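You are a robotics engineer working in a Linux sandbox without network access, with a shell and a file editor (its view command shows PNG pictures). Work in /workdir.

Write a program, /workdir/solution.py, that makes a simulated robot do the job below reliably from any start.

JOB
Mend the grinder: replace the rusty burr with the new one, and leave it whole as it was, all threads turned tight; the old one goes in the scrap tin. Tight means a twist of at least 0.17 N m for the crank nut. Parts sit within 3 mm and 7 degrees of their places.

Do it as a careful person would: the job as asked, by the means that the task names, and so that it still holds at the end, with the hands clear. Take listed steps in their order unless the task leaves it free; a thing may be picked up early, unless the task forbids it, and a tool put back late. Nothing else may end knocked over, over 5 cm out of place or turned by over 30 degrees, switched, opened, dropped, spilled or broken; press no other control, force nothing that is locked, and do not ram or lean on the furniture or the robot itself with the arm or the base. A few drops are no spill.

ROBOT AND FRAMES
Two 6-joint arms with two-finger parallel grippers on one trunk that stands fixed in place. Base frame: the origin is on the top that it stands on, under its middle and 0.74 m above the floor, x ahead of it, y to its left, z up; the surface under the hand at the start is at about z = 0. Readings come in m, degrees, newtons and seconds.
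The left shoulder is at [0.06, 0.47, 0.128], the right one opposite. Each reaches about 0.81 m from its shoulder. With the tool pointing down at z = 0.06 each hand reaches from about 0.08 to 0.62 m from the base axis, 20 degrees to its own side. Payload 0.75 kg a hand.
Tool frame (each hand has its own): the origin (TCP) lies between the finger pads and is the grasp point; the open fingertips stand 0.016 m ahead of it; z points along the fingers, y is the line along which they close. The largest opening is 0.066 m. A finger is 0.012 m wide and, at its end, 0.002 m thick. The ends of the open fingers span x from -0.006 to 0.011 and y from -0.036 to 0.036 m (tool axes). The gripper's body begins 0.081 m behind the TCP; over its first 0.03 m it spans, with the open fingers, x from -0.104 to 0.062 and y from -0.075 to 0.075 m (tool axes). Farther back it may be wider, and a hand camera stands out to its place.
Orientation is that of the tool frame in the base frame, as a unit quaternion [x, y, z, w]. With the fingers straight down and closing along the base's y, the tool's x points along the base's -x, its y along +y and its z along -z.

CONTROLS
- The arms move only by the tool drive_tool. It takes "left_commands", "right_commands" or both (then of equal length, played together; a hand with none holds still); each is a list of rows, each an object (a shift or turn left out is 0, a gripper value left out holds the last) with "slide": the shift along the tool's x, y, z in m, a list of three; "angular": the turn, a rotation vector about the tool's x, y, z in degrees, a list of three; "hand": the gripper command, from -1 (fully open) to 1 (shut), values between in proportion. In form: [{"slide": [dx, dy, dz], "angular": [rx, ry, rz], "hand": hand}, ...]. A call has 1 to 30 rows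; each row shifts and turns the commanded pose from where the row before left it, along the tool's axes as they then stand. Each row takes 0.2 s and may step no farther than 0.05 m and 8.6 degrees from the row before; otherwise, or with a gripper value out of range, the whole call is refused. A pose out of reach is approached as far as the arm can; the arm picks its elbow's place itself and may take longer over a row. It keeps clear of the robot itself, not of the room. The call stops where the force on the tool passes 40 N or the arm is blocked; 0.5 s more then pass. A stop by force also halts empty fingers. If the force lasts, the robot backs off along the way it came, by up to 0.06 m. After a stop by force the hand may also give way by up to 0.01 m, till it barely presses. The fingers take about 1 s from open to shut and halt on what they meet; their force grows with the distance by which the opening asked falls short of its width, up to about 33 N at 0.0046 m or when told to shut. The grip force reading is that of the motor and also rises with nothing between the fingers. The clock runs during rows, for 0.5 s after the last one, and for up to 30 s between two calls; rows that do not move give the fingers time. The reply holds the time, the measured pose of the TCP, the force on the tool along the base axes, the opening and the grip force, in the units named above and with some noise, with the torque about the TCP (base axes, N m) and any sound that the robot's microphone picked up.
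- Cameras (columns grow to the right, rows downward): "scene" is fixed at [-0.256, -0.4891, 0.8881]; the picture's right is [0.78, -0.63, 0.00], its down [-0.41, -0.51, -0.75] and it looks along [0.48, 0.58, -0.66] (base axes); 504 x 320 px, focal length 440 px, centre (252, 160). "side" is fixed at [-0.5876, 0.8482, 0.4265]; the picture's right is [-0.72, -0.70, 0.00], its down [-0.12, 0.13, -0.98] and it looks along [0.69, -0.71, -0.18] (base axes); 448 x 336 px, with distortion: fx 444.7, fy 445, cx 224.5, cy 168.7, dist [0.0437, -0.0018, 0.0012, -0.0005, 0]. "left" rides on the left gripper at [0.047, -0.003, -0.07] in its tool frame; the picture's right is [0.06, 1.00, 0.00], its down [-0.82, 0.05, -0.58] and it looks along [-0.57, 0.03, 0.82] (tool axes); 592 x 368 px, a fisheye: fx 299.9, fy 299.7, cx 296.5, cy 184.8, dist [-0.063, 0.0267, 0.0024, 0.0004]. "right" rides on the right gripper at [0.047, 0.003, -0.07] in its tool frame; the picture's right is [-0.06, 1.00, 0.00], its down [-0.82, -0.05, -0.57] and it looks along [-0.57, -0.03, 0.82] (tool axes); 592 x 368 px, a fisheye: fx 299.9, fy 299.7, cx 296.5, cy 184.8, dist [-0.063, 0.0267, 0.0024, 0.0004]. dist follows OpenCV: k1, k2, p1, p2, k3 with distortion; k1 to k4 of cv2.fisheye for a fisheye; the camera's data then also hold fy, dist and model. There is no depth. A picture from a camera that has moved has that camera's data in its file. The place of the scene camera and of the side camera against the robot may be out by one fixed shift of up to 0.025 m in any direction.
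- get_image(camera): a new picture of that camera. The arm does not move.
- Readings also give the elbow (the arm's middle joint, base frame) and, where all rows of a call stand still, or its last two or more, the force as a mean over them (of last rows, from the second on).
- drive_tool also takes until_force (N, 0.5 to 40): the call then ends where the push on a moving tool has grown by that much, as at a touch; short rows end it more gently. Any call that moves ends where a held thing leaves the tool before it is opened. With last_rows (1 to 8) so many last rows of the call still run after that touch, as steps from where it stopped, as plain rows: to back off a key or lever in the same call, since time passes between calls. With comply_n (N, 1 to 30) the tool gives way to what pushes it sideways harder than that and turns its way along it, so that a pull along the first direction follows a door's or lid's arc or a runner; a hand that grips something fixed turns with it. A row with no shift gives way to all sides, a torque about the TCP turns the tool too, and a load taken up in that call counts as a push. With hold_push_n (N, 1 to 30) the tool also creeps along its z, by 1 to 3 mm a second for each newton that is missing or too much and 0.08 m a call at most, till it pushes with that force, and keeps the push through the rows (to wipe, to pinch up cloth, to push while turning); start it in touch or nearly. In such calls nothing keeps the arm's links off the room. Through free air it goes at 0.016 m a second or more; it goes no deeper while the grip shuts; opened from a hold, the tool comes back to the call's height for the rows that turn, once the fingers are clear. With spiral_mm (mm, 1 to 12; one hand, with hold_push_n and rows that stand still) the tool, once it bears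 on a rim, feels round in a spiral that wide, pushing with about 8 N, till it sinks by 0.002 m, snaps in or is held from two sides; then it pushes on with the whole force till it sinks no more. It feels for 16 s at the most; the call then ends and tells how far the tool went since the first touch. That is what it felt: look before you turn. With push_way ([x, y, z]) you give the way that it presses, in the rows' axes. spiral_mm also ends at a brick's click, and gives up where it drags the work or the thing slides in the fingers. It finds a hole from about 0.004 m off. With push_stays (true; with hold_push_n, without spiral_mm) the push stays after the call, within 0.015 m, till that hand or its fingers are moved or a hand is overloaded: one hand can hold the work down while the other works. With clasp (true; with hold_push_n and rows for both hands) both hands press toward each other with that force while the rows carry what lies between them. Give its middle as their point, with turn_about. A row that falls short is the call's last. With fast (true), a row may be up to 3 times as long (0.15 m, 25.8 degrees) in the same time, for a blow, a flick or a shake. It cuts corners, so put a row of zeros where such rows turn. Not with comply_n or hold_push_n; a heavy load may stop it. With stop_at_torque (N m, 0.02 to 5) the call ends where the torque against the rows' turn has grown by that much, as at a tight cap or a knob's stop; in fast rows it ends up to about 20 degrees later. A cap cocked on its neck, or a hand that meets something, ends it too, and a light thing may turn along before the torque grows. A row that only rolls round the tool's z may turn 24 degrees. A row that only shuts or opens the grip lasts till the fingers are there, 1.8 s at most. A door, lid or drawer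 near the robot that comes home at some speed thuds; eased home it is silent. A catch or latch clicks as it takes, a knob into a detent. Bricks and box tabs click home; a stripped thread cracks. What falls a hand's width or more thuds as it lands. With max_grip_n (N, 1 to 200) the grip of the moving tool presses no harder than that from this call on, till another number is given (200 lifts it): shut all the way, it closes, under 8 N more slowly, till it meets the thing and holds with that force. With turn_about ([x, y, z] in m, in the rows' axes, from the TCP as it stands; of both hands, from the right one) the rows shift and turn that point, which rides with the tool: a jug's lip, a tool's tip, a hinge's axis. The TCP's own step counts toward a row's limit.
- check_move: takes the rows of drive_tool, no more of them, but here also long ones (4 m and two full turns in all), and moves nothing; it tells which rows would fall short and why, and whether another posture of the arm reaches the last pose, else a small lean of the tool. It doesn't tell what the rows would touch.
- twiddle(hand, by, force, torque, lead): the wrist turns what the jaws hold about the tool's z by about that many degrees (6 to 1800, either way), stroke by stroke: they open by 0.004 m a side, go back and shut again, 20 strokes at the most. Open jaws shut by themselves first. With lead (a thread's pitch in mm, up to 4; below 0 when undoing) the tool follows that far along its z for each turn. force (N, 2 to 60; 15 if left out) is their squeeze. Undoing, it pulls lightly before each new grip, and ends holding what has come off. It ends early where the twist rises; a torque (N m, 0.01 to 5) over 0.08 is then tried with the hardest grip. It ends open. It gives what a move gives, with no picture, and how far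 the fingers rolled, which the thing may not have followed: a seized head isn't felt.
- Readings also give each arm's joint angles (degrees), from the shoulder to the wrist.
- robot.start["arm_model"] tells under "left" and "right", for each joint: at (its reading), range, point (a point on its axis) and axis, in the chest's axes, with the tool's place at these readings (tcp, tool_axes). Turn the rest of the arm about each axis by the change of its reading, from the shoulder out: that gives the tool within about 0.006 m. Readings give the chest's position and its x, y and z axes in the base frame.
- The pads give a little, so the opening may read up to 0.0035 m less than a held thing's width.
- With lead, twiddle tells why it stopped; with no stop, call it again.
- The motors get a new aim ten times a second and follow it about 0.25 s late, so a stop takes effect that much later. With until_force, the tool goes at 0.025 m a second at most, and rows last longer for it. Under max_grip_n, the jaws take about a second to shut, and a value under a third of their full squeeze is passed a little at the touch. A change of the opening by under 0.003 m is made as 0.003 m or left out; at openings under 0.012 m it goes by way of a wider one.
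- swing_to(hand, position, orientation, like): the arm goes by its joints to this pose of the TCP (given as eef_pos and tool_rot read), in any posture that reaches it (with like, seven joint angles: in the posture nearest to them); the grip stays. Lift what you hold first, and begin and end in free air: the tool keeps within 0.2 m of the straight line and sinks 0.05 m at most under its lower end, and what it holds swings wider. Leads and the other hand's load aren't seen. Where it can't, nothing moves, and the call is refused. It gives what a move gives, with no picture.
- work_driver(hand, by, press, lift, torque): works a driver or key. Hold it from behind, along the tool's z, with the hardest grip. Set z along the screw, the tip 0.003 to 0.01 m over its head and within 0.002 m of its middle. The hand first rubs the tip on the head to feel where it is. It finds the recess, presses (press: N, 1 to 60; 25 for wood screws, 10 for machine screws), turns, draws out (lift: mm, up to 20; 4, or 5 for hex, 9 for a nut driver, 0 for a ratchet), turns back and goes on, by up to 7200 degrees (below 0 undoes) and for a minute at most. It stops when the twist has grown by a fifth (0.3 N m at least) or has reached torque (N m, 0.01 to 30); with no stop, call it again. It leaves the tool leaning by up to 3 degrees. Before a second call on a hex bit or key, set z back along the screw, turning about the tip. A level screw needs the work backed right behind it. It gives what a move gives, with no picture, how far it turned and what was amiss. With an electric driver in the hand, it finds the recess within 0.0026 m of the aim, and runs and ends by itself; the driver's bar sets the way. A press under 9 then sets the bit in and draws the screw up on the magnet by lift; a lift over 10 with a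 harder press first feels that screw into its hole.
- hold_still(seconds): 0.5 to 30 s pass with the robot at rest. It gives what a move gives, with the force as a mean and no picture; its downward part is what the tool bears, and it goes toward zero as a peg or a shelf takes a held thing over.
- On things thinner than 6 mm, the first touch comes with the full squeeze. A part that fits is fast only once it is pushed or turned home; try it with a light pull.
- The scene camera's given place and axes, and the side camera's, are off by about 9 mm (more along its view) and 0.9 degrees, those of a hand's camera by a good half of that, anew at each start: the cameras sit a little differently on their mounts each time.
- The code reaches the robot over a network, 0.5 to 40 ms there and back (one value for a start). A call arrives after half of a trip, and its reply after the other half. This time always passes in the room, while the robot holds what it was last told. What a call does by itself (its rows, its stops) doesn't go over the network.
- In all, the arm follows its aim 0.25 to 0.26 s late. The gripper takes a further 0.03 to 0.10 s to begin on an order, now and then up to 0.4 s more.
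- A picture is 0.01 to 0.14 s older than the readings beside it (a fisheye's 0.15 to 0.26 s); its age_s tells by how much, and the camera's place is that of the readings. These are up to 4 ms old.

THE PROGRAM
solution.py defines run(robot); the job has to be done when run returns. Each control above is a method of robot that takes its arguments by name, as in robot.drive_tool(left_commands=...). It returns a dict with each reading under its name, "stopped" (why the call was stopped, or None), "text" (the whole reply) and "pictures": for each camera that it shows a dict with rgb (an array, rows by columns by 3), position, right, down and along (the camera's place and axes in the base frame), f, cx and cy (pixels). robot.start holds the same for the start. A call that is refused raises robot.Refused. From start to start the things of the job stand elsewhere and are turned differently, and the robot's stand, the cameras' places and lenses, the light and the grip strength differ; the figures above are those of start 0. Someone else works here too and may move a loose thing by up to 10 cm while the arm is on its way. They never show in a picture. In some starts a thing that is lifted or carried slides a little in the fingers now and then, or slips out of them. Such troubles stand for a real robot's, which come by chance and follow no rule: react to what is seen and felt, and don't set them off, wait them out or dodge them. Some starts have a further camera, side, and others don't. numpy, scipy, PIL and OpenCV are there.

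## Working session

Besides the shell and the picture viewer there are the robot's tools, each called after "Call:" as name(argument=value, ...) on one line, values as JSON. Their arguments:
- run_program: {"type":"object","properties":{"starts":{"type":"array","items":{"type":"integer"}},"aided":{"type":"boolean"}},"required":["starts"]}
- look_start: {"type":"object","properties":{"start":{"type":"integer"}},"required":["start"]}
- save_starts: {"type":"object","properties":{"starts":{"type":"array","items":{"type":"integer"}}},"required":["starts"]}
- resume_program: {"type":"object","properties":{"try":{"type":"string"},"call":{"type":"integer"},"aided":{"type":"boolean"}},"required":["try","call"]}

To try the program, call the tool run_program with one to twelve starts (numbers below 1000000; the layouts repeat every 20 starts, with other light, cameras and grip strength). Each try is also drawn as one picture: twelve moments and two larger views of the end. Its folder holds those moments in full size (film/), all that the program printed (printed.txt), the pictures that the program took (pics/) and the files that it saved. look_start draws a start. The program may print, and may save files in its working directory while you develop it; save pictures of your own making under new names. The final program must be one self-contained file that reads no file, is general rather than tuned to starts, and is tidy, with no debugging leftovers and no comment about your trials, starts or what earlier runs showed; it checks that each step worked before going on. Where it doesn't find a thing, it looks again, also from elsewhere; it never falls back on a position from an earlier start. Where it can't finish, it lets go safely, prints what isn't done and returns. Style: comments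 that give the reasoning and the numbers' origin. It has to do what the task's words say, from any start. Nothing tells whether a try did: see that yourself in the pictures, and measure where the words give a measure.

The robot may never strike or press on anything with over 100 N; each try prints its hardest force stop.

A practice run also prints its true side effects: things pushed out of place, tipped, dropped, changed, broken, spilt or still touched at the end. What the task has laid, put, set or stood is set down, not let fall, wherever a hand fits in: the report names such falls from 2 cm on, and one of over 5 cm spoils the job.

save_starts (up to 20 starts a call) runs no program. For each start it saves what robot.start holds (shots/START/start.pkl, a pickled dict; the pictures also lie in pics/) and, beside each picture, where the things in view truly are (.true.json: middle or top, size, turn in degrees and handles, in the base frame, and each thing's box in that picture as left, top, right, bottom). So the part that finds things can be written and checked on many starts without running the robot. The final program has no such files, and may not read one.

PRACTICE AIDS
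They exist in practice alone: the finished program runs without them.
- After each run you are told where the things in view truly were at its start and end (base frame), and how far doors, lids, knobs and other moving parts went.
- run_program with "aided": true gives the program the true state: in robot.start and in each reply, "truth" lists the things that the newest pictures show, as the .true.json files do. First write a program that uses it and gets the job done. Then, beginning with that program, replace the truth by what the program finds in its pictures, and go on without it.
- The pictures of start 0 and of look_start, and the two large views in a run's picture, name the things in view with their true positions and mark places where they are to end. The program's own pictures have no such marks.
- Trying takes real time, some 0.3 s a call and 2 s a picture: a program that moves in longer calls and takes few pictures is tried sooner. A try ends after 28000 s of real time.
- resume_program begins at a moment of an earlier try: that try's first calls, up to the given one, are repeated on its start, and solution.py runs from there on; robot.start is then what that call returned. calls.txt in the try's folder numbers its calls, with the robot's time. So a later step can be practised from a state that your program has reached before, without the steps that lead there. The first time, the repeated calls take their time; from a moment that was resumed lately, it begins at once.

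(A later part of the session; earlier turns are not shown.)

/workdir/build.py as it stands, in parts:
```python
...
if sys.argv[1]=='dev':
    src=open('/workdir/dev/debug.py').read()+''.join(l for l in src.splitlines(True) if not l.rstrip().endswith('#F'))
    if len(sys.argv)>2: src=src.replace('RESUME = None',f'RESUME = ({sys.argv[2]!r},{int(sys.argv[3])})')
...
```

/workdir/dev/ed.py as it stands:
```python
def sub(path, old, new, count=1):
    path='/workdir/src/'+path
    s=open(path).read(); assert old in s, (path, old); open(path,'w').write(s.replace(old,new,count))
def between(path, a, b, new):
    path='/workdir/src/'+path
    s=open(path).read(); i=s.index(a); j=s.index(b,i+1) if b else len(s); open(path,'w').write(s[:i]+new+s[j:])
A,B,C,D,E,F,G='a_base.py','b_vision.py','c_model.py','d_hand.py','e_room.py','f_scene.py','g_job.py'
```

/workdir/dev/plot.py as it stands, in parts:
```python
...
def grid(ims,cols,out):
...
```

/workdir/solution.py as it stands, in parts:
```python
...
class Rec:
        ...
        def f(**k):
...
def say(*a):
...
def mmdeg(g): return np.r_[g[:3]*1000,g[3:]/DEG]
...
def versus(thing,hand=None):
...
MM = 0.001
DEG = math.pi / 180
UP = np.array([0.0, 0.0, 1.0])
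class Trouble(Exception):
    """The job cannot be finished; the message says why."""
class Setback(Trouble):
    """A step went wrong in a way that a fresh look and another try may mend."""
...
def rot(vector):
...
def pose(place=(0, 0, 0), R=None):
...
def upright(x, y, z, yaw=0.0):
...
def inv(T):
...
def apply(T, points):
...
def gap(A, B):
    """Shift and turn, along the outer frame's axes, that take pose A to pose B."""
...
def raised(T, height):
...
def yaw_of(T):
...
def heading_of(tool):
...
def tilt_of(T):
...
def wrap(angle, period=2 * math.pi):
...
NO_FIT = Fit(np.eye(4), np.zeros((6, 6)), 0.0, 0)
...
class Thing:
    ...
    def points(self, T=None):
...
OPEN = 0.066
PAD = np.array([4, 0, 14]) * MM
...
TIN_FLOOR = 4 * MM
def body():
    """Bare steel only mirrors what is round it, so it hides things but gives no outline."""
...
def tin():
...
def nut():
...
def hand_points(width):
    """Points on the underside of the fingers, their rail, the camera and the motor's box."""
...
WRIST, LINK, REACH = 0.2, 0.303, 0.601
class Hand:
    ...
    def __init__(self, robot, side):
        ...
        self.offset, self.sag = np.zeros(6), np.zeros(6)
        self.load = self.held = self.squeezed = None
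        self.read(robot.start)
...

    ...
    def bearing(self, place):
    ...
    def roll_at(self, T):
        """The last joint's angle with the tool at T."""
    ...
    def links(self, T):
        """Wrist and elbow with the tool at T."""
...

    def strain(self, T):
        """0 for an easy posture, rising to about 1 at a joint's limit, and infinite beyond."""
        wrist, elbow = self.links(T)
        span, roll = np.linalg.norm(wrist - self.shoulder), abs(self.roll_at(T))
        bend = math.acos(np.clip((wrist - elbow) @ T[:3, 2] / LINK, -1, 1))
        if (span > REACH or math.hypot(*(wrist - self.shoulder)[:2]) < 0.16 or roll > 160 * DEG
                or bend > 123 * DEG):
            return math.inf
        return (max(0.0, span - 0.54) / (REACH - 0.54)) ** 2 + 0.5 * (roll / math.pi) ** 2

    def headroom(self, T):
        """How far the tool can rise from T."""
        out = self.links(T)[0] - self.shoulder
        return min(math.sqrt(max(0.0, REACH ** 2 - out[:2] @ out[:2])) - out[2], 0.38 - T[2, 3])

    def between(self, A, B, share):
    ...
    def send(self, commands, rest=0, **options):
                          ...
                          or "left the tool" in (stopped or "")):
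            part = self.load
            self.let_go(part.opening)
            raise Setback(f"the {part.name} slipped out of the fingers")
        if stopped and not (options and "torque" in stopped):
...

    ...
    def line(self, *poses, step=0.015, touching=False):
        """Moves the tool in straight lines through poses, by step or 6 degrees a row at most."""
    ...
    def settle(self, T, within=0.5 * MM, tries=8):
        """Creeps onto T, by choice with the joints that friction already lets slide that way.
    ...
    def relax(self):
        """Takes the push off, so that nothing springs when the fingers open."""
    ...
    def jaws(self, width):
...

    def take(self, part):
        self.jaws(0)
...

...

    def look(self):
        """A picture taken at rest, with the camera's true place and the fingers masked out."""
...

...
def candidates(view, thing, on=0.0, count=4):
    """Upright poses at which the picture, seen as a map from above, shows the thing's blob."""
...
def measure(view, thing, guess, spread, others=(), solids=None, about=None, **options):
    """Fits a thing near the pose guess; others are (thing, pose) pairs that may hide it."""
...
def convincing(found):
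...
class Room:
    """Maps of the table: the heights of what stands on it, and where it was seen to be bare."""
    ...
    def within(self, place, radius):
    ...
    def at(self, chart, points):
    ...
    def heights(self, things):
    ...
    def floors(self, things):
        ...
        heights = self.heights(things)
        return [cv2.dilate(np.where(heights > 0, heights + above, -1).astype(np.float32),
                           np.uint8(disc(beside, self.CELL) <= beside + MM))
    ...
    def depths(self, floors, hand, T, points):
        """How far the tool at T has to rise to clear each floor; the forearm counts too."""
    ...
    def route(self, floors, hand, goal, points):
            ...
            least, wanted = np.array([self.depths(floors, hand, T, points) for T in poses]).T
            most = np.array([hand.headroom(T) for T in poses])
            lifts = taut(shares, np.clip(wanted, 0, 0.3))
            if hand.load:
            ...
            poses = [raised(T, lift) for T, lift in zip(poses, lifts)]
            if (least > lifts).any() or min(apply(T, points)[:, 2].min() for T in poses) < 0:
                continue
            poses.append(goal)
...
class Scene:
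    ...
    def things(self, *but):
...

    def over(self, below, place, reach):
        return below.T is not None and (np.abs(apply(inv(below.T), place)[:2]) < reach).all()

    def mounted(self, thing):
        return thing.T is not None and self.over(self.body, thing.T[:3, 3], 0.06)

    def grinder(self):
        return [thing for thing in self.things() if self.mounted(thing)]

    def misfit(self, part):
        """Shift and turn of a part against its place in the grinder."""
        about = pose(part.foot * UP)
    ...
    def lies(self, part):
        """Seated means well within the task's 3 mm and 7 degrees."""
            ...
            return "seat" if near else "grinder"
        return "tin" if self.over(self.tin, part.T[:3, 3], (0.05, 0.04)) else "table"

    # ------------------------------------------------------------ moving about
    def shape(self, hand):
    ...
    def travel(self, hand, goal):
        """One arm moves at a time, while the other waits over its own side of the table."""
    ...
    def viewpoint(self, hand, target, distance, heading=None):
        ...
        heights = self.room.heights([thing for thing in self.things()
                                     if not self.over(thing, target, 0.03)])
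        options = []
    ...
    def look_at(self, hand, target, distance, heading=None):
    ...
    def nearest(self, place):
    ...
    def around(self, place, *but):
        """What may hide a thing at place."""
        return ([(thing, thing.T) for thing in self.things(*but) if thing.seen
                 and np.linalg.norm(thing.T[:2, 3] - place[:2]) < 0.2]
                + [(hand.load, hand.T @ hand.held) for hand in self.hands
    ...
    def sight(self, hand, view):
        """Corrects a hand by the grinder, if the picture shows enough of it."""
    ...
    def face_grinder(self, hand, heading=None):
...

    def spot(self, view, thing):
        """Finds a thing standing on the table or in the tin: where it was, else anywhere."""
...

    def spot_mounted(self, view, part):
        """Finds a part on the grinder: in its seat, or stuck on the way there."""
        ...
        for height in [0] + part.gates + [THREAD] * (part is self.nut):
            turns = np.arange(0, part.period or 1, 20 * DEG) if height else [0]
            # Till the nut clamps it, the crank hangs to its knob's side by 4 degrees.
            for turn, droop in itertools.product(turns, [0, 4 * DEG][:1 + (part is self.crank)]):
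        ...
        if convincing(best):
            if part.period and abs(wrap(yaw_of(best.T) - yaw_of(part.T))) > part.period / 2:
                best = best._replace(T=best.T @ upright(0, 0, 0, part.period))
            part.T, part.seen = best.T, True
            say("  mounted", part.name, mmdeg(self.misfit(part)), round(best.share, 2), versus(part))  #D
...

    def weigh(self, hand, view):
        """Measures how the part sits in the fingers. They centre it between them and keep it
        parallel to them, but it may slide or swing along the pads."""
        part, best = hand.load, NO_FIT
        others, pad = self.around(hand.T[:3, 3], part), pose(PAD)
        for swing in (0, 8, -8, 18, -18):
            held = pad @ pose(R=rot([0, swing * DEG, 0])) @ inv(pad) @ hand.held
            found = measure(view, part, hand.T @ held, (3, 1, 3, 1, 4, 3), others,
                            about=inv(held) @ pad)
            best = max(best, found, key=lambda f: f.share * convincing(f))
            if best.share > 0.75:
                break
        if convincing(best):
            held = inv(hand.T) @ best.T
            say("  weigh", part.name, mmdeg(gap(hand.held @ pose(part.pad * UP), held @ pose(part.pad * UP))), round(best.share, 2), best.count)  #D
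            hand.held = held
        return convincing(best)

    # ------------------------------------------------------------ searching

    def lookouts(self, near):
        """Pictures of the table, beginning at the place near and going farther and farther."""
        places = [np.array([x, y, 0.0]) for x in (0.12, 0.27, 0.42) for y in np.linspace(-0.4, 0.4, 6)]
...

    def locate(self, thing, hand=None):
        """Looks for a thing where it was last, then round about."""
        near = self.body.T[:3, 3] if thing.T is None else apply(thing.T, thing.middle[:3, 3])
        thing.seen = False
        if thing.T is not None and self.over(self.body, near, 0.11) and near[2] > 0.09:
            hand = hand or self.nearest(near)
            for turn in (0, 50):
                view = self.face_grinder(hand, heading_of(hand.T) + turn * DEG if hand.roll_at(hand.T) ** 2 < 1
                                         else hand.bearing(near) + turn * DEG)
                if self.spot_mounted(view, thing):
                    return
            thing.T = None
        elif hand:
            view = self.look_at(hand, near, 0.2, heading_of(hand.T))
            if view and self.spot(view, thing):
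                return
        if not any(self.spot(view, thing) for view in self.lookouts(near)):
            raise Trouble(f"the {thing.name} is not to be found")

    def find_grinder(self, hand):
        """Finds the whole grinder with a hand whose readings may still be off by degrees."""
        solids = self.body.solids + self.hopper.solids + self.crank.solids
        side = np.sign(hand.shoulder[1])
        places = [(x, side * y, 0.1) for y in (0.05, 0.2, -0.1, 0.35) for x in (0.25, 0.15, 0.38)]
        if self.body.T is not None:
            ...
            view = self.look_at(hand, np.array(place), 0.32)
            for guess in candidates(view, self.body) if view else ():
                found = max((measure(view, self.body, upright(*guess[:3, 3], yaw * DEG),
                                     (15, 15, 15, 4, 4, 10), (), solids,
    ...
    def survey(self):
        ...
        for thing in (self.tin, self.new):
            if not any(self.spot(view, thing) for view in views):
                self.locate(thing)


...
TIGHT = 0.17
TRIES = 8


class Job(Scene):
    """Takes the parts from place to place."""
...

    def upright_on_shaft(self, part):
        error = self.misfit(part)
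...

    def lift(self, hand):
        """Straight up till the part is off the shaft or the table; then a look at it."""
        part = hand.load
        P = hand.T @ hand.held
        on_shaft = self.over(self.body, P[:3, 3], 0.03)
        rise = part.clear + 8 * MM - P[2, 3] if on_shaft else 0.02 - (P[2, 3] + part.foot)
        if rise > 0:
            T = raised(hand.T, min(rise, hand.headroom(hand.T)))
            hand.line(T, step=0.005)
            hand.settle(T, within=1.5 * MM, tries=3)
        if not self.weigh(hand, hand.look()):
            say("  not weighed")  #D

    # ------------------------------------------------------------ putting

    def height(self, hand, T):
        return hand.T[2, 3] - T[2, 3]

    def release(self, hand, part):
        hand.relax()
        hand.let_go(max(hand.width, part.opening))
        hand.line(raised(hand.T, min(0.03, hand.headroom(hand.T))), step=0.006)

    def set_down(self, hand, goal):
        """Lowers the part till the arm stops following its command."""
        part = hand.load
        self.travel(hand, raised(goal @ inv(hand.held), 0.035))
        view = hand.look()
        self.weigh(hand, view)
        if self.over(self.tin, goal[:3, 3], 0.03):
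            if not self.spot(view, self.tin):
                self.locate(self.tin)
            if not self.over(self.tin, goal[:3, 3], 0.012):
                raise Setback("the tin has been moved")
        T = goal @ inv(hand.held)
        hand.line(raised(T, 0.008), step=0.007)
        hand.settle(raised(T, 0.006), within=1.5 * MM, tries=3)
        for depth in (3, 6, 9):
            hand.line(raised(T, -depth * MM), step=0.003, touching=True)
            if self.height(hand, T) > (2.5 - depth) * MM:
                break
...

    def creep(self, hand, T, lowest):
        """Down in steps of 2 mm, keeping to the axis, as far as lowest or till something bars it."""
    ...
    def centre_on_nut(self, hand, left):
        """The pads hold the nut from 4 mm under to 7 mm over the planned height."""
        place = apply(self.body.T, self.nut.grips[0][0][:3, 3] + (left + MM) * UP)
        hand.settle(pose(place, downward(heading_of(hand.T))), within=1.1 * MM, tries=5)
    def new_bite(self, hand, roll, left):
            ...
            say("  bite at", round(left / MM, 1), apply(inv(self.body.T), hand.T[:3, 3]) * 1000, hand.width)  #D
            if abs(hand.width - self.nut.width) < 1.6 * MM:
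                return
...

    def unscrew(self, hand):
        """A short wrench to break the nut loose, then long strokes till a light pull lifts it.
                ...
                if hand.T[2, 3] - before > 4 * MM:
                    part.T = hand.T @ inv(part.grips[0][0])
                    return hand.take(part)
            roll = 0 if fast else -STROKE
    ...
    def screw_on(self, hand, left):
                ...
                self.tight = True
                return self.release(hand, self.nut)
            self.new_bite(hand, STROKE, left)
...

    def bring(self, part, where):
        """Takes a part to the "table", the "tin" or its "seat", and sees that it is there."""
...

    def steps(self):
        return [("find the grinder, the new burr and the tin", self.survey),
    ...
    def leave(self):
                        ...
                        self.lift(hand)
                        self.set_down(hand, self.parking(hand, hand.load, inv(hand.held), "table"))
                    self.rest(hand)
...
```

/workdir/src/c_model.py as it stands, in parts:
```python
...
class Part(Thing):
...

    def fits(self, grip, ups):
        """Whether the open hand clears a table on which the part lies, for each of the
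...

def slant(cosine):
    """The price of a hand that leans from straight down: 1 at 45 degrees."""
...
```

```bash
cd /workdir; cat > /tmp/e2.py <<'EOF'
import sys; sys.path.insert(0,'/workdir/dev')
from ed import *
# ---- hand
between(D,"    def strain(self, T):","    def headroom",'''    def strain(self, T):
        """0 for an easy posture, rising to about 1 at a joint's limit, and infinite beyond.
        A wrist that is nearly straight spins wildly for small moves, so that is a limit too."""
        wrist, elbow = self.links(T)
        span, forearm = np.linalg.norm(wrist - self.shoulder), (wrist - elbow) / LINK
        bend = math.acos(np.clip(forearm @ T[:3, 2], -1, 1))
        hinge, lateral = np.cross(forearm, T[:3, 2]), way(self.bearing(wrist) + math.pi / 2)
        roll = abs(math.atan2(hinge @ T[:3, 0], hinge @ T[:3, 1]))
        if (span > REACH or math.hypot(*(wrist - self.shoulder)[:2]) < 0.16 or roll > 160 * DEG
                or abs(self.roll_at(T)) > 160 * DEG or not 20 * DEG < bend < 123 * DEG
                or hinge @ lateral < 0):
            return math.inf
        return (max(0.0, span - 0.54) / (REACH - 0.54)) ** 2 + 0.5 * (roll / math.pi) ** 2

''')
sub(D,'''            part = self.load
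            self.let_go(part.opening)
''','''            part = self.load
            self.let_go()
''')
between(D,"    def take(self, part):","    def look(self):",'''    def take(self, part, grip):
        self.jaws(0)
        if abs(self.width - grip.width) > 3 * MM:
            raise Setback(f"the fingers did not close on the {part.name}")
        self.load, self.held, self.squeezed = part, inv(self.T) @ part.T, self.width

    @property
    def grip(self):
        return Grip(inv(self.held), self.squeezed, 0)

    def let_go(self, width=None):
        if self.load:
            self.load.T, self.load.seen, self.load = self.T @ self.held, False, None
        self.jaws(width or opening(max(self.width, self.squeezed)))

''')
sub(D,"self.load = self.held = self.squeezed = None","self.load, self.held, self.squeezed = None, None, 0.0")
# ---- room
sub(E,'''np.where(heights > 0, heights + above, -1)''','''np.where(heights > TIN_FLOOR + 3 * MM, heights + above, -1)''')
sub(E,'''            most = np.array([hand.headroom(T) for T in poses])
''','''            lowest = np.array([apply(T, points)[:, 2].min() for T in poses])
            least, wanted = np.maximum(least, -lowest), np.maximum(wanted, 0.018 - lowest)
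            most = np.array([hand.headroom(T) for T in poses])
''')
sub(E,'''            if (least > lifts).any() or min(apply(T, points)[:, 2].min() for T in poses) < 0:
''','''            if (least > lifts).any():
''')
# ---- scene
between(F,"    def over(self","    def grinder(",'''    def over(self, below, place, reach):
        return below.T is not None and (np.abs(apply(inv(below.T), place)[:2]) < reach).all()

    def mounted(self, thing):
        return thing is self.body or (thing.T is not None and tilt_of(thing.T) < 30 * DEG and
                                      self.over(self.body, apply(thing.T, thing.foot * UP), 0.03))

    def in_tin(self, place):
        return self.over(self.tin, place, (0.062, 0.052))

''')
sub(F,'''        return "tin" if self.over(self.tin, part.T[:3, 3], (0.05, 0.04)) else "table"
''','''        if not self.in_tin(part.centre()):
            return "table"
        inside = np.abs(apply(inv(self.tin.T), part.points())[:, :2]) < (0.066, 0.056)
        return "tin" if inside.all() and part.centre()[2] < TIN_FLOOR + 0.03 else "brim"
''')
sub(F,"np.linalg.norm(thing.T[:2, 3] - place[:2]) < 0.2]","np.linalg.norm((thing.centre() - place)[:2]) < 0.2]")
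sub(F,"if not self.over(thing, target, 0.03)])","if np.linalg.norm((thing.centre() - target)[:2]) > 0.03])")
between(F,"    def spot(self","    def spot_mounted",'''    def level(self, thing, place):
        """The height of what a thing would lie on at place; None where it cannot lie."""
        if self.over(self.body, place, 0.055) or self.room.at(
                self.room.leaflet * self.leaflet_found, place) > 0.06:
            return None
        return TIN_FLOOR * (thing is not self.tin and self.in_tin(place))

    def sighting(self, view, thing):
        """The best fit of a thing on the table or in the tin: as it was, else anyhow."""
        best, level = NO_FIT, None if thing.T is None else self.level(thing, thing.centre())
        if level is not None:
            guess = thing.lying(thing.centre() * (1, 1, 0) + level * UP, thing.T[:3, :3])
            best = identify(view, thing, [guess], self.around(thing.centre(), thing))
        say("    known", thing.name, round(best.share, 2), best.count)  #D
        for blob in thing.blobs:
            for place in places_of(view, blob, blob.centre[2] - thing.foot):
                level = self.level(thing, place)
                if level is not None:
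                    found = identify(view, thing, guesses(view, thing, blob, place, level),
                                     self.around(place, thing))
                    say("    blob", place, round(found.share, 2), found.count, round(tilt_of(found.T) / DEG))  #D
                    if convincing(found) and evidence(found) > 1.15 * evidence(best) * convincing(best):
                        best = found
            if best.share > 0.8:
                break
        return best if convincing(best) else NO_FIT

    def spot(self, view, thing):
        found = self.sighting(view, thing)
        if found.count:
            self.note(thing, found.T)
        return found.count > 0

    def note(self, thing, T):
        """Of a thing's poses that look alike, the one nearest to the last known is kept."""
        if thing.T is not None and not self.mounted(thing):
            turn = yaw_of(inv(thing.T) @ T)
            T = T @ upright(0, 0, 0, (wrap(turn, thing.period) if thing.period else 0) - turn)
        lean = np.cross(T[:3, 2], UP) * np.sign(T[2, 2])
        if np.linalg.norm(lean) < 5 * DEG:
            T = pose(thing.centre(T), rot(lean) @ T[:3, :3]) @ inv(thing.middle)
        thing.T, thing.seen = T, True
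        say("  note", thing.name, versus(thing))  #D

''')
sub(F,'''            turns = np.arange(0, part.period or 1, 20 * DEG) if height else [0]
''','''            turns = np.arange(0, part.period or 1, 20 * DEG) if height else [0]
''')
between(F,"    def weigh(self","    # ------------------------------------------------------------ searching",'''    def weigh(self, hand, view):
        """Measures how the part sits in the fingers. They centre it between them and keep it
        parallel to them, but it may slide or swing along the pads, or have rolled as they shut."""
        part, best = hand.load, NO_FIT
        others, pad = self.around(hand.T[:3, 3], part), pose(PAD)
        turns = (0, 12, -12, 24, -24) if part in (self.old, self.new) else (0,)
        for swing in (0, 8, -8, 18, -18):
            for turn in turns:
                held = (pad @ pose(R=rot([0, swing * DEG, 0])) @ inv(pad) @ hand.held
                        @ upright(0, 0, 0, turn * DEG))
                found = measure(view, part, hand.T @ held, (3, 1, 3, 1, 4, 3), others,
                                about=inv(held) @ pad)
                best = max(best, found, key=lambda f: f.share * convincing(f))
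            if best.share > 0.75:
                break
        if convincing(best):
            held = inv(hand.T) @ best.T
            say("  weigh", part.name, mmdeg(gap(hand.held @ pose(part.pad * UP), held @ pose(part.pad * UP))), round(best.share, 2), best.count)  #D
            hand.held = held
        return convincing(best)

''')
between(F,"    def locate(self","    def find_grinder",'''    def locate(self, thing, hand=None):
        """Looks for a thing where it was last, then round about."""
        near = self.body.T[:3, 3] if thing.T is None else thing.centre()
        hand, thing.seen = hand or self.nearest(near), False
        heading = heading_of(hand.T) if abs(hand.roll_at(hand.T)) < 1 else hand.bearing(near)
        if self.over(self.body, near, 0.11) and near[2] > 0.09:
            for turn in (0, 50):
                if self.spot_mounted(self.face_grinder(hand, heading + turn * DEG), thing):
                    return
            thing.T = None
        elif thing.T is not None:
            view = self.look_at(hand, near, 0.25 if thing is self.tin else 0.2, heading)
            if view and self.spot(view, thing):
                return
        if not any(self.spot(view, thing) for view in self.lookouts(near)):
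            raise Trouble(f"the {thing.name} is not to be found")

''')
sub(F,'''            for guess in candidates(view, self.body) if view else ():
                found = max((measure(view, self.body, upright(*guess[:3, 3], yaw * DEG),''','''            for x, y, _ in places_of(view, blob, blob.centre[2]) if view else ():
                found = max((measure(view, self.body, upright(x, y, 0, yaw * DEG),''')
sub(F,'''        side = np.sign(hand.shoulder[1])
''','''        side, blob = np.sign(hand.shoulder[1]), self.body.blobs[0]
''')
sub(F,'''            if not any(self.spot(view, thing) for view in views):
                self.locate(thing)
''','''            found = max((self.sighting(view, thing) for view in views), key=evidence)
            if found.count:
                self.note(thing, found.T)
            else:
                self.locate(thing)
''')
sub(F,'''            if part.period and abs(wrap(yaw_of(best.T) - yaw_of(part.T))) > part.period / 2:
                best = best._replace(T=best.T @ upright(0, 0, 0, part.period))
''','''            if part.period and abs(wrap(yaw_of(best.T) - yaw_of(part.T))) > part.period / 2:
                best = best._replace(T=best.T @ upright(0, 0, 0, part.period))
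''')

between(G,"class Job(Scene):","    def upright_on_shaft",'''# A hand and a grip for a part, and how it is laid on the table (None: it goes straight on).
Way = namedtuple("Way", "cost hand grip laying")


class Job(Scene):
    """Takes the parts from place to place."""

    tight = False

    # ------------------------------------------------------------ choosing grips and places

    def effort(self, floors, hand, grip, P, lift):
        """How awkward it is for the open hand to stand round a part at P and to rise by lift."""
        T = P @ grip.T
        if T[2, 2] > -0.3:
            return math.inf
        strain = max(hand.strain(T), hand.strain(raised(T, lift)))
        if strain == math.inf:
            return strain
        least, wanted = self.room.depths(floors, hand, T, hand_points(opening(grip.width)))
        return math.inf if least > 0 else strain + slant(-T[2, 2]) + 25 * np.clip(wanted, 0, 0.04)

    def seat_floors(self, part):
        return self.room.floors(self.things(part, *self.grinder()))

    def best_goal(self, floors, hand, part, grip, where):
        """Of the poses in its "seat" or in the "tin" that would do for a part, the handiest."""
        if where == "tin":
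            laying, cost = part.laying(grip)
            poses = [part.lying(self.tin.T[:3, 3] * (1, 1, 0) + TIN_FLOOR * UP,
                                rot(yaw * DEG * UP) @ laying)
                     for yaw in (ALL_ROUND if cost < math.inf else ())]
        else:
            step = 2 * math.pi if part is self.hopper else part.period or 15 * DEG
            poses = [self.body.T @ upright(0, 0, 0, yaw) for yaw in np.arange(0, 6.2, step)]
        lift = 0.05 if where == "tin" else part.clear + 4 * MM
        return min(((self.effort(floors, hand, grip, P, lift), P) for P in poses),
                   key=lambda option: option[0], default=(math.inf, None))

    def goal_floors(self, part, where):
        return self.room.floors(self.things(part)) if where == "tin" else self.seat_floors(part)

    def ways(self, part, where):
        """All ways on for a part, the cheapest first, but for what it costs to take it up.
        A stop on the table counts 3, and the more the less upright the part then lies."""
        ways, floors = [], self.goal_floors(part, where)
        for hand, grip in itertools.product(self.hands, part.grips if where != "table" else ()):
            cost = self.best_goal(floors, hand, part, grip, where)[0]
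            ways.append(Way(grip.cost + cost, hand, grip, None))
        for extra, grips in ((3, part.grips), (4, part.rescues)):
            for grip in grips:
                laying, cost = part.laying(grip)
                ways += [Way(extra + grip.cost + 2 * cost, hand, grip, laying) for hand in self.hands]
        return sorted((way for way in ways if way.cost < math.inf), key=lambda way: way.cost)

    def price(self, floors, way, part, P, lift=0.03):
        """What a way costs in all with the part at P. Only a part that is known to stand upright
        is held well enough to go straight on."""
        if way.laying is None and tilt_of(P) > 20 * DEG or not part.fits(way.grip, P[2:3, :3])[0]:
            return math.inf
        return way.cost + self.effort(floors, way.hand, way.grip, P, lift)

    def plan(self, part, where, failures):
        """The best way for a part, and the place on the table that it needs, if any."""
        ways = self.ways(part, where)
        if self.mounted(part):
            floors, lift = self.seat_floors(part), part.clear + 4 * MM - self.misfit(part)[2]
            ways = [way for way in ways if any(way.grip is grip for grip in part.grips)]
        else:
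            floors, lift = self.room.floors(self.things(part)), 0.03
        options = [way._replace(cost=self.price(floors, way, part, part.T, lift) + 0.4 * (
            failures[way.hand] + 2 * failures[way.hand, id(way.grip)])) for way in ways]
        roomless = Counter()
        for way in sorted(options, key=lambda way: way.cost):
            if way.cost == math.inf or way.laying is not None and roomless[way.hand] > 2:
                continue
            say("plan", part.name, where, way.hand.side, round(way.cost, 2), "turn", round(heading_of(way.grip.T) / DEG), "lean", round(180 - tilt_of(way.grip.T) / DEG), "direct" if way.laying is None else f"park {tilt_of(pose(R=way.laying)) / DEG:.0f}")  #D
            if way.laying is None:
                return way, None
            spare = self.parking(way.hand, part, way.grip, where)
            if spare is not None:
                return way, spare
            roomless[way.hand] += 1
        raise Trouble(f"neither hand can move the {part.name} from where it lies")

    def spaces(self, hand, part, grip, where):
        """Poses on the table with room round them from which a part can go on, the best first."""
        floors, laying = self.room.floors(self.things(part)), part.laying(grip)[0]
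        taken = self.room.heights(self.things(part)) > 0
        if part is not self.new and not self.mounted(self.new):
            taken |= self.room.within(self.new.centre(), 0.06)
        space = cv2.distanceTransform(np.uint8(~taken), cv2.DIST_L2, 5) * Room.CELL
        options, facing = [], heading_of(pose(R=laying) @ grip.T)
        for place in self.room.grid[::4, ::4].reshape(-1, 3):
            away = np.linalg.norm(place - self.body.T[:3, 3])
            if away > 0.55 or place[0] < 0.06 or self.room.at(space, place) < 0.04:
                continue
            for turn in range(-90, 91, 30):
                P = part.lying(place, rot((hand.bearing(place) + turn * DEG - facing) * UP) @ laying)
                free = self.room.at(space, part.points(P)).min()
                cost = 3 * away + 20 * max(0, 0.07 - free) + hand.strain(P @ grip.T)
                if free > 0.025 and cost < math.inf:
                    options.append((cost, P))
        ways, best = self.ways(part, "seat" if where == "table" else where), []
        for cost, P in sorted(options, key=lambda option: option[0]):
            cost += self.effort(floors, hand, grip, P, 0.08) - hand.strain(P @ grip.T)
            onward = 30.0
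            for way in ways if cost < math.inf else ():
                if way.cost >= onward:
                    break
                onward = min(onward, self.price(floors, way, part, P))
            if cost < math.inf:
                best.append((cost + onward, P))
            if len(best) == 200:
                break
        return [P for _, P in sorted(best, key=lambda option: option[0])]

    def parking(self, hand, part, grip, where):
        """The best of the spaces that is seen to be bare, or None."""
        options = self.spaces(hand, part, grip, where)
        for _ in range(5):
            if not options:
                break
            view = self.look_at(hand, part.centre(options[0]), 0.3)
            if view is None or hand.load:
                return options[0]
            if part is not self.new and not self.mounted(self.new):
                before = self.new.centre()
                if self.spot(view, self.new) and np.linalg.norm(self.new.centre() - before) > 0.02:
                    options = self.spaces(hand, part, grip, where)
            bare, shown = self.room.bare(view)
            if not self.mounted(part):
                bare |= self.room.at(self.room.heights([part]), self.room.grid) > 0
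            doubtful, covered = (cv2.blur(np.float32(chart), (9, 9)) for chart in (~bare, shown & ~bare))
            for P in options[:60]:
                if self.room.at(doubtful, part.points(P)).max() < 0.1:
                    say("parking", part.name, part.centre(P), round(heading_of(P @ grip.T) / DEG))  #D
                    return P
            options = [P for P in options[1:] if self.room.at(covered, part.points(P)).max() < 0.1]
        return None

    # ------------------------------------------------------------ taking

    def backed(self, T, distance):
        """The way out from a grip: straight up, or along the fingers where they lean much."""
        return pose(distance * (UP if T[2, 2] < -0.9 else -T[:3, 2])) @ T

    def reach_for(self, hand, part, grip):
        """Brings the open fingers round a part, looking twice on the way."""
        hand.jaws(OPEN)
        if self.mounted(part):
            self.face_grinder(hand, heading_of(part.T @ grip.T))
            T = self.upright_on_shaft(part) @ grip.T
            self.travel(hand, raised(T, min(0.022, hand.headroom(T))))
            self.sight(hand, hand.look())
        else:
            T, floors = part.T @ grip.T, self.room.floors(self.things())
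            views = [self.backed(T, up) @ pose((back, 0, 0)) for back, up in
                     ((0.04, 0.075), (0, 0.075), (0, 0.11), (0, 0.05))]
            self.travel(hand, min(views, key=lambda V: hand.strain(V) == math.inf or
                                  self.room.depths(floors, hand, V, self.shape(hand))[0] > -5 * MM))
            hand.line(self.backed(self.aim(hand, part, grip), 0.03))
            T = self.aim(hand, part, grip)
            hand.line(self.backed(T, 0.025))
        if opening(grip.width) < OPEN:
            hand.jaws(opening(grip.width))
        hand.line(self.backed(T, 3 * MM), step=0.007)
        hand.settle(T, within=0.7 * MM)
        say("  at grip", mmdeg(gap(T, hand.T)))  #D

    def aim(self, hand, part, grip):
        """Where the tool has to go for a grip, by a new picture."""
        before, part.seen = part.T @ grip.T, False
        if not self.spot(hand.look(), part):
            raise Setback(f"the {part.name} is not where it was")
        if np.linalg.norm(gap(before, part.T @ grip.T) * np.repeat([1, 0.07], 3)) > 0.025:
            raise Setback(f"the {part.name} does not lie as it did")
        return part.T @ grip.T

''')
between(G,"    def lift(self, hand):","    def creep",'''    def lift(self, hand):
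        """Straight up till the part is off the shaft or the table; then a look at it."""
        part = hand.load
        P = hand.T @ hand.held
        on_shaft = self.over(self.body, apply(P, part.foot * UP), 0.03)
        rise = part.clear + 8 * MM - P[2, 3] if on_shaft else 0.02 - part.points(P)[:, 2].min()
        if rise > 0:
            T = raised(hand.T, min(rise, hand.headroom(hand.T)))
            hand.line(T, step=0.005)
            hand.settle(T, within=1.5 * MM, tries=3)
        if not self.weigh(hand, hand.look()):
            say("  not weighed")  #D

    # ------------------------------------------------------------ putting

    def height(self, hand, T):
        return hand.T[2, 3] - T[2, 3]

    def release(self, hand):
        hand.relax()
        hand.let_go()
        hand.line(self.backed(hand.T, min(0.03, hand.headroom(hand.T))), step=0.006)

    def set_down(self, hand, goal):
        """Lowers the part till the arm stops following its command."""
        part = hand.load
        self.travel(hand, raised(goal @ inv(hand.held), 0.035))
        view = hand.look()
        self.weigh(hand, view)
        if self.in_tin(part.centre(goal)):
            if not self.spot(view, self.tin):
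                self.locate(self.tin)
            if not self.over(self.tin, part.centre(goal), 0.012):
                raise Setback("the tin has been moved")
        T = goal @ inv(hand.held)
        hand.line(raised(T, 0.008), step=0.007)
        hand.settle(raised(T, 0.006), within=1.5 * MM, tries=3)
        for depth in (3, 6, 9):
            hand.line(raised(T, -depth * MM), step=0.003, touching=True)
            if self.height(hand, T) > (2.5 - depth) * MM:
                break
        say("  down", mmdeg(gap(T, hand.T)), depth, hand.force)  #D
        self.release(hand)

    def park(self, hand, where, spare=None):
        """Sets the load down on the table. The hand faces as planned, however the part has
        turned in the fingers."""
        part = hand.load
        spare = self.parking(hand, part, hand.grip, where) if spare is None else spare
        if spare is None:
            raise Trouble(f"there is no room on the table for the {part.name}")
        self.set_down(hand, spare)

''')
sub(G,"self.nut.grips[0][0][:3, 3]","self.nut.grips[0].T[:3, 3]")
sub(G,"abs(hand.width - self.nut.width) < 1.6 * MM","abs(hand.width - self.nut.grips[0].width) < 1.6 * MM")
sub(G,'''                    part.T = hand.T @ inv(part.grips[0][0])
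                    return hand.take(part)''','''                    part.T = hand.T @ inv(grip.T)
                    return hand.take(part, grip)''')
sub(G,"def unscrew(self, hand):","def unscrew(self, hand, grip):")
sub(G,"return self.release(hand, self.nut)","return self.release(hand)")
between(G,"    def bring(self","    def steps",'''    def fetch(self, hand, part, grip, where):
        """Takes a part up; but a nut that is wanted on and has its thread is turned home."""
        self.reach_for(hand, part, grip)
        if part is not self.nut or not self.mounted(part):
            hand.take(part, grip)
        elif where == "seat" and self.misfit(part)[2] < THREAD - PITCH:
            left = max(0, self.misfit(part)[2])
            self.new_bite(hand, STROKE, left)
            self.screw_on(hand, left)
        else:
            self.unscrew(hand, grip)

    def deliver(self, hand, where):
        """Takes the load to its "seat" or to the "tin"; onto the table, if its grip is unfit."""
        part = hand.load
        cost, goal = self.best_goal(self.goal_floors(part, where), hand, part, hand.grip, where)
        if cost == math.inf:
            self.park(hand, where)
        elif where == "tin":
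            self.set_down(hand, goal)
        else:
            self.insert(hand, goal)
            if part is self.nut:
                self.screw_on(hand, THREAD)
            else:
                self.release(hand)

    def bring(self, part, where):
        """Takes a part to the "table", the "tin" or its "seat", and sees that it is there.
        A delivery that fails is tried once more; then the part is put down and taken anew."""
        hand, way, failures, deliveries = None, None, Counter(), 0
        for _ in range(TRIES):
            try:
                spare = None
                if not (hand and hand.load):
                    if not part.seen:
                        self.locate(part, hand)
                    if self.done(part, where):
                        return
                    if where == "tin":
                        self.locate(self.tin)
                    way, spare = self.plan(part, where, failures)
                    hand, deliveries = way.hand, 0 if spare is not None else 2
                    self.fetch(hand, part, way.grip, where)
                if hand.load:
                    self.lift(hand)
                    deliveries -= 1
                    if deliveries < 0:
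                        self.park(hand, where, spare)
                    else:
                        self.deliver(hand, where)
            except Setback as setback:
                print(f"Trying again: {setback}.")
                say("SETBACK", setback)  #D
                if way:
                    failures.update([hand, (hand, id(way.grip))])
                if hand and not hand.load:
                    self.release(hand)
        raise Trouble(f"the {part.name} could not be brought to the {where}")

''')
sub(G,'''                        self.set_down(hand, self.parking(hand, hand.load, inv(hand.held), "table"))''','''                        self.park(hand, "table")''')
sub(G,"TRIES = 8","TRIES = 12")
EOF
python3 /tmp/e2.py && python3 build.py dev && python3 -m pyflakes solution.py 2>/dev/null | head
```

```text
1977 lines
```

```bash
cd /workdir; cat > /tmp/e3.py <<'EOF'
import sys; sys.path.insert(0,'/workdir/dev')
from ed import *
between(C,"    def fits(self","def slant",'''    def clearance(self, grip, ups):
        """The open hand's least height over a table on which the part lies, for each of the
        directions ups in its frame. The hand may lean 4 degrees more than is read."""
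        shape = hand_points(opening(grip.width))
        hand = apply(grip.T, shape) @ ups.T - 4 * DEG * (PAD[2] - shape[:, 2:])
        return hand.min(0) - (self.hull @ ups.T).min(0)

    def laying(self, grip, upright_worth=2.0):
        """The best way to lay the part down with a grip, and its price. That counts the part's
        tilt, the hand's lean and, most of all, any want of room for the hand."""
        ups = self.layings[:, 2]
        cost = (upright_worth * np.arccos(ups[:, 2].clip(-1, 1)) + slant(-ups @ grip.T[:3, 2])
                + 2 * np.maximum(0, -self.clearance(grip, ups)) / MM)
        return self.layings[cost.argmin()], cost.min()


''')
sub(F,"if thing.T is not None and not self.mounted(thing):\n            turn","if thing.T is not None:\n            turn")
sub(F,"                    return\n            thing.T = None\n","                    return\n")
between(F,"        for blob in thing.blobs:\n            for place in places_of(view, blob, blob.centre[2] - thing.foot)","        return best if convincing",'''        for blob in thing.blobs:
            if convincing(best) and best.share > 0.8:
                break
            for place in places_of(view, blob, blob.centre[2] - thing.foot):
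                level = self.level(thing, place)
                if level is not None:
                    found = identify(view, thing, guesses(view, thing, blob, place, level),
                                     self.around(place, thing))
                    say("    blob", place, round(found.share, 2), found.count, round(tilt_of(found.T) / DEG))  #D
                    if convincing(found) and evidence(found) > 1.15 * evidence(best) * convincing(best):
                        best = found
''')
between(G,"    def seat_floors","    def spaces",'''    def floors_at(self, part, where):
        """What the hand has to keep above; the grips are made to clear the grinder itself."""
        return self.room.floors(self.things(part, *self.grinder() * (where == "seat")))

    def best_goal(self, floors, hand, part, grip, where):
        """Of the poses in its "seat" or in the "tin" that would do for a part, the handiest."""
        if where == "tin":
            (laying, cost), lift = part.laying(grip, 0.2), 0.05
            poses = [part.lying(self.tin.T[:3, 3] * (1, 1, 0) + TIN_FLOOR * UP,
                                rot(yaw * DEG * UP) @ laying) for yaw in range(0, 360, 30)]
        else:
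            cost, lift = 0, part.clear + 4 * MM
            step = 2 * math.pi if part is self.hopper else part.period or 15 * DEG
            poses = [self.body.T @ upright(0, 0, 0, yaw) for yaw in np.arange(0, 6.2, step)]
        return min(((cost + self.effort(floors, hand, grip, P, lift), P) for P in poses),
                   key=lambda option: option[0])

    def ways(self, part, where):
        """All ways on for a part, the cheapest first, but for what it costs to take it up.
        A stop on the table counts 3, and the more the less upright the part then lies."""
        rescues = [] if self.mounted(part) else part.rescues
        direct = {"table": [], "seat": part.grips, "tin": part.grips + rescues}[where]
        ways, floors = [], self.floors_at(part, where)
        for hand, grip in itertools.product(self.hands, direct):
            cost = self.best_goal(floors, hand, part, grip, where)[0]
            ways.append(Way(grip.cost + cost, hand, grip, where))
        for grip in part.grips + rescues:
            cost = 3 + grip.cost + 2 * part.laying(grip)[1]
            ways += [Way(cost, hand, grip, "table") for hand in self.hands]
        return sorted((way for way in ways if way.cost < 25), key=lambda way: way.cost)

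    def price(self, floors, way, part, P, lift=0.03):
        """What a way costs in all with the part at P. Only a part that stands upright is taken
        exactly enough to go straight to its seat."""
        if way.to == "seat" and tilt_of(P) > 20 * DEG or part.clearance(way.grip, P[2:3, :3]) < 0:
            return math.inf
        return way.cost + self.effort(floors, way.hand, way.grip, P, lift)

    def plan(self, part, where, failures):
        """The best way for a part, and the place on the table that it needs, if any."""
        floors, lift = self.floors_at(part, "table"), 0.03
        if self.mounted(part):
            floors, lift = self.floors_at(part, "seat"), part.clear + 4 * MM - self.misfit(part)[2]
        options = [way._replace(cost=self.price(floors, way, part, part.T, lift) + 0.4 * (
            failures[way.hand] + 2 * failures[way.hand, id(way.grip)]))
            for way in self.ways(part, where)]
        roomless = Counter()
        for way in sorted(options, key=lambda way: way.cost):
            if way.cost == math.inf or way.to == "table" and roomless[way.hand] > 2:
                continue
            say("plan", part.name, where, way.hand.side, round(way.cost, 2), "turn", round(heading_of(way.grip.T) / DEG), "lean", round(180 - tilt_of(way.grip.T) / DEG), way.to, round(tilt_of(part.laying(way.grip)[0]) / DEG))  #D
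            if way.to != "table":
                return way, None
            spare = self.parking(way.hand, part, way.grip, where)
            if spare is not None:
                return way, spare
            roomless[way.hand] += 1
        raise Trouble(f"neither hand can move the {part.name} from where it lies")

''')
sub(G,'''# A hand and a grip for a part, and how it is laid on the table (None: it goes straight on).
Way = namedtuple("Way", "cost hand grip laying")''','''# A hand and a grip for a part, and where they take it next.
Way = namedtuple("Way", "cost hand grip to")''')
sub(G,'''            view = self.look_at(hand, part.centre(options[0]), 0.3)
            if view is None or hand.load:''','''            view = None if hand.load else self.look_at(hand, part.centre(options[0]), 0.3)
            if view is None:''')
sub(G,'''            if not self.mounted(part):
                bare |= self.room.at(self.room.heights([part]), self.room.grid) > 0
''','')
between(G,"    def park(self","    def creep",'''    def park(self, hand, where, spare=None):
        """Sets the load down at the spare place; at a new one if it has swung in the fingers."""
        part = hand.load
        if spare is None or part.clearance(hand.grip, spare[2:3, :3]) < -4 * MM:
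            spare = self.parking(hand, part, hand.grip, where)
        if spare is None:
            raise Trouble(f"there is no room on the table for the {part.name}")
        self.set_down(hand, spare)

''')
sub(G,"self.best_goal(self.goal_floors(part, where), hand","self.best_goal(self.floors_at(part, where), hand")
sub(G,'''                if hand and not hand.load:
                    self.release(hand)
''','''                if hand and not hand.load:
                    with contextlib.suppress(Setback):
                        self.release(hand)
''')
EOF
python3 /tmp/e3.py && python3 build.py dev; grep -n "way(" src/g_job.py; grep -n "\.opening\|part\.width\|hand_shape\|standing\|candidates\|\.anchor" src/*.py
```

```text
1972 lines
257:            hand.line(*[pose(radius * MM * way(a) + (start - 3.5 * MM) * UP) @ goal
```

```bash
cd /workdir; sed -i -E 's/\bway\(/toward(/g' src/*.py; grep -n "toward(" src/*.py | wc -l; grep -n "def toward" src/*.py; python3 build.py dev
```

```text
8
src/a_base.py:88:def toward(angle):
1972 lines
```

Call:
run_program(starts=[6,8,10,16,18,19], aided=true)

```text
start 6: the program ran to its end; ended at 384 s after 209 calls; force stops 0; side effects: none; picture: runs/024_start6/film.png
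truly, at the start (base frame, m): new burr middle [0.165, 0.362, 0.011], turned -178.0 degrees; grinder hopper middle [0.195, 0.05, 0.138], turned -90.0 degrees; grinder crank middle [0.195, 0.008, 0.189], turned -90.0 degrees; crank nut middle [0.195, 0.05, 0.188], turned -90.0 degrees; rusty burr middle [0.195, 0.05, 0.108], turned -90.0 degrees; scrap tin top [0.136, -0.172, 0.004], turned -53.0 degrees; leaflet middle [0.435, 0.114, 0.133], turned -94.0 degrees; grinder drawer middle [0.177, 0.05, 0.028], slid to 0.0 (shut 0.0, open 0.065)
truly, at the end (base frame, m): new burr middle [0.165, 0.362, 0.011], turned -178.0 degrees; grinder hopper middle [0.327, 0.477, 0.031], turned 2.0 degrees; grinder crank middle [0.07, 0.177, 0.02], turned -118.0 degrees; crank nut middle [0.249, 0.239, 0.007], turned 10.0 degrees; rusty burr middle [0.132, -0.172, 0.015], turned -120.0 degrees; scrap tin top [0.136, -0.172, 0.004], turned -53.0 degrees
truly, parts that move: grinder drawer slides from 0 (shut) to 65 (open) mm: 0 at the start, 0 to 0 on the way, 0 at the end
Stopped: neither hand can move the new burr from where it lies. Not done: seat the new burr; put the hopper back; put the crank back; screw the crank nut tight.

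start 8: the program ran to its end; ended at 1113 s after 677 calls; force stops 1, the hardest at 41 N; side effects: none; picture: runs/024_start8/film.png
truly, at the start (base frame, m): new burr middle [0.279, 0.257, 0.011], turned 103.0 degrees; grinder hopper middle [0.295, 0.1, 0.138], turned -90.0 degrees; grinder crank middle [0.295, 0.058, 0.189], turned -90.0 degrees; crank nut middle [0.295, 0.1, 0.188], turned -90.0 degrees; rusty burr middle [0.295, 0.1, 0.108], turned -90.0 degrees; scrap tin top [0.186, -0.209, 0.004], turned -67.0 degrees; grinder drawer middle [0.277, 0.1, 0.028], slid to 0.0 (shut 0.0, open 0.065); leaflet middle [0.516, 0.11, 0.133], turned -88.0 degrees; scrap tin middle [0.186, -0.209, 0.013], turned -67.0 degrees
truly, at the end (base frame, m): new burr middle [0.296, 0.1, 0.108], turned 90.0 degrees; grinder hopper middle [0.295, 0.1, 0.138], turned -90.0 degrees; grinder crank middle [0.295, 0.058, 0.189], turned -91.0 degrees; crank nut middle [0.295, 0.1, 0.189], turned 102.0 degrees; rusty burr middle [0.184, -0.214, 0.015], turned 60.0 degrees; scrap tin top [0.186, -0.209, 0.004], turned -67.0 degrees; scrap tin middle [0.186, -0.209, 0.013], turned -67.0 degrees
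truly, parts that move: grinder drawer slides from 0 (shut) to 65 (open) mm: 0 at the start, 0 to 0 on the way, 0 at the end
Trying again: the crank nut slipped out of the fingers.
Trying again: the left arm stopped in row 6 (left hand): the held thing left the tool; the commanded pose is now the measured one.
Trying again: the rusty burr does not lie as it did.
Trying again: the fingers did not close on the crank nut.
Trying again: the crank nut is not to be made out in the fingers.
Trying again: the crank nut is not to be made out in the fingers.

start 10: the program ran to its end; ended at 391 s after 207 calls; force stops 0; side effects: none; picture: runs/024_start10/film.png
truly, at the start (base frame, m): new burr middle [0.238, 0.152, 0.011], turned -138.0 degrees; grinder hopper middle [0.245, 0.0, 0.138], turned -90.0 degrees; grinder crank middle [0.245, -0.042, 0.189], turned -90.0 degrees; crank nut middle [0.245, 0.0, 0.188], turned -90.0 degrees; rusty burr middle [0.245, 0.0, 0.108], turned -90.0 degrees; scrap tin top [0.344, -0.18, 0.004], turned -114.0 degrees; grinder drawer middle [0.227, 0.0, 0.028], slid to 0.0 (shut 0.0, open 0.065); scrap tin middle [0.344, -0.18, 0.013], turned -114.0 degrees
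truly, at the end (base frame, m): new burr middle [0.238, 0.152, 0.011], turned -138.0 degrees; grinder hopper middle [0.419, -0.02, 0.031], turned -128.0 degrees; grinder crank middle [0.199, -0.219, 0.02], turned -117.0 degrees; crank nut middle [0.137, -0.16, 0.007], turned 14.0 degrees; rusty burr middle [0.346, -0.18, 0.015], turned -121.0 degrees; scrap tin top [0.344, -0.18, 0.004], turned -114.0 degrees; scrap tin middle [0.344, -0.18, 0.013], turned -114.0 degrees
truly, parts that move: grinder drawer slides from 0 (shut) to 65 (open) mm: 0 at the start, 0 to 0 on the way, 0 at the end
Trying again: the new burr does not lie as it did.
Stopped: neither hand can move the new burr from where it lies. Not done: seat the new burr; put the hopper back; put the crank back; screw the crank nut tight.

start 16: the program ran to its end; ended at 890 s after 530 calls; force stops 0; side effects: none; picture: runs/024_start16/film.png
truly, at the start (base frame, m): new burr middle [0.063, 0.24, 0.011], turned -167.0 degrees; grinder hopper middle [0.295, 0.05, 0.138], turned -90.0 degrees; grinder crank middle [0.295, 0.008, 0.189], turned -90.0 degrees; crank nut middle [0.295, 0.05, 0.188], turned -90.0 degrees; rusty burr middle [0.295, 0.05, 0.108], turned -90.0 degrees; scrap tin top [0.238, -0.222, 0.004], turned -111.0 degrees; grinder drawer middle [0.277, 0.05, 0.028], slid to 0.0 (shut 0.0, open 0.065); leaflet middle [0.532, 0.006, 0.133], turned -109.0 degrees; scrap tin middle [0.238, -0.222, 0.013], turned -111.0 degrees
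truly, at the end (base frame, m): new burr middle [0.295, 0.05, 0.108], turned -90.0 degrees; grinder hopper middle [0.295, 0.05, 0.138], turned -89.0 degrees; grinder crank middle [0.295, 0.008, 0.189], turned -91.0 degrees; crank nut middle [0.295, 0.05, 0.189], turned -72.0 degrees; rusty burr middle [0.234, -0.224, 0.015], turned -120.0 degrees; scrap tin top [0.238, -0.222, 0.004], turned -111.0 degrees; scrap tin middle [0.238, -0.222, 0.013], turned -111.0 degrees
truly, parts that move: grinder drawer slides from 0 (shut) to 65 (open) mm: 0 at the start, 0 to 0 on the way, 0 at the end
Trying again: the left arm stopped in row 8 (left hand): the held thing left the tool; the commanded pose is now the measured one.

start 18: the program ran to its end; ended at 427 s after 231 calls; force stops 0; side effects: none; picture: runs/024_start18/film.png
truly, at the start (base frame, m): new burr middle [0.099, 0.261, 0.011], turned -103.0 degrees; grinder hopper middle [0.295, 0.15, 0.138], turned -90.0 degrees; grinder crank middle [0.295, 0.108, 0.189], turned -90.0 degrees; crank nut middle [0.295, 0.15, 0.188], turned -90.0 degrees; rusty burr middle [0.295, 0.15, 0.108], turned -90.0 degrees; scrap tin top [0.347, -0.196, 0.004], turned -122.0 degrees; grinder drawer middle [0.277, 0.15, 0.028], slid to 0.0 (shut 0.0, open 0.065); leaflet middle [0.509, 0.141, 0.133], turned -102.0 degrees; scrap tin middle [0.347, -0.196, 0.013], turned -122.0 degrees
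truly, at the end (base frame, m): new burr middle [0.099, 0.261, 0.011], turned -103.0 degrees; grinder hopper middle [0.209, -0.059, 0.031], turned -74.0 degrees; grinder crank middle [0.129, 0.122, 0.02], turned -79.0 degrees; crank nut middle [0.294, 0.321, 0.007], turned 39.0 degrees; rusty burr middle [0.343, -0.192, 0.015], turned -149.0 degrees; scrap tin top [0.347, -0.195, 0.004], turned -122.0 degrees; scrap tin middle [0.347, -0.195, 0.013], turned -122.0 degrees; grinder drawer middle [0.277, 0.15, 0.028], slid to 0.0 (shut 0.0, open 0.065)
truly, parts that move: grinder drawer slides from 0 (shut) to 65 (open) mm: 0 at the start, 0 to 0 on the way, 0 at the end
Stopped: neither hand can move the new burr from where it lies. Not done: seat the new burr; put the hopper back; put the crank back; screw the crank nut tight.

start 19: the program ran to its end; ended at 980 s after 583 calls; force stops 0; side effects: none; picture: runs/024_start19/film.png
truly, at the start (base frame, m): new burr middle [0.339, 0.164, 0.011], turned 141.0 degrees; grinder hopper middle [0.245, 0.0, 0.138], turned -90.0 degrees; grinder crank middle [0.245, -0.042, 0.189], turned -90.0 degrees; crank nut middle [0.245, 0.0, 0.188], turned -90.0 degrees; rusty burr middle [0.245, 0.0, 0.108], turned -90.0 degrees; scrap tin top [0.262, -0.284, 0.004], turned -72.0 degrees; grinder drawer middle [0.227, 0.0, 0.028], slid to 0.0 (shut 0.0, open 0.065); scrap tin middle [0.262, -0.284, 0.013], turned -72.0 degrees; leaflet middle [0.551, 0.006, 0.133], turned -72.0 degrees
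truly, at the end (base frame, m): new burr middle [0.245, 0.0, 0.108], turned 91.0 degrees; grinder hopper middle [0.245, 0.0, 0.138], turned -90.0 degrees; grinder crank middle [0.245, -0.042, 0.189], turned -90.0 degrees; crank nut middle [0.245, 0.0, 0.189], turned -41.0 degrees; rusty burr middle [0.261, -0.284, 0.015], turned -150.0 degrees; scrap tin top [0.262, -0.284, 0.004], turned -72.0 degrees; scrap tin middle [0.262, -0.284, 0.013], turned -72.0 degrees
truly, parts that move: grinder drawer slides from 0 (shut) to 65 (open) mm: 0 at the start, 0 to 0 on the way, 0 at the end
Trying again: the new burr does not lie as it did.
Trying again: the new burr does not lie as it did.
Trying again: the crank slipped out of the fingers.
```

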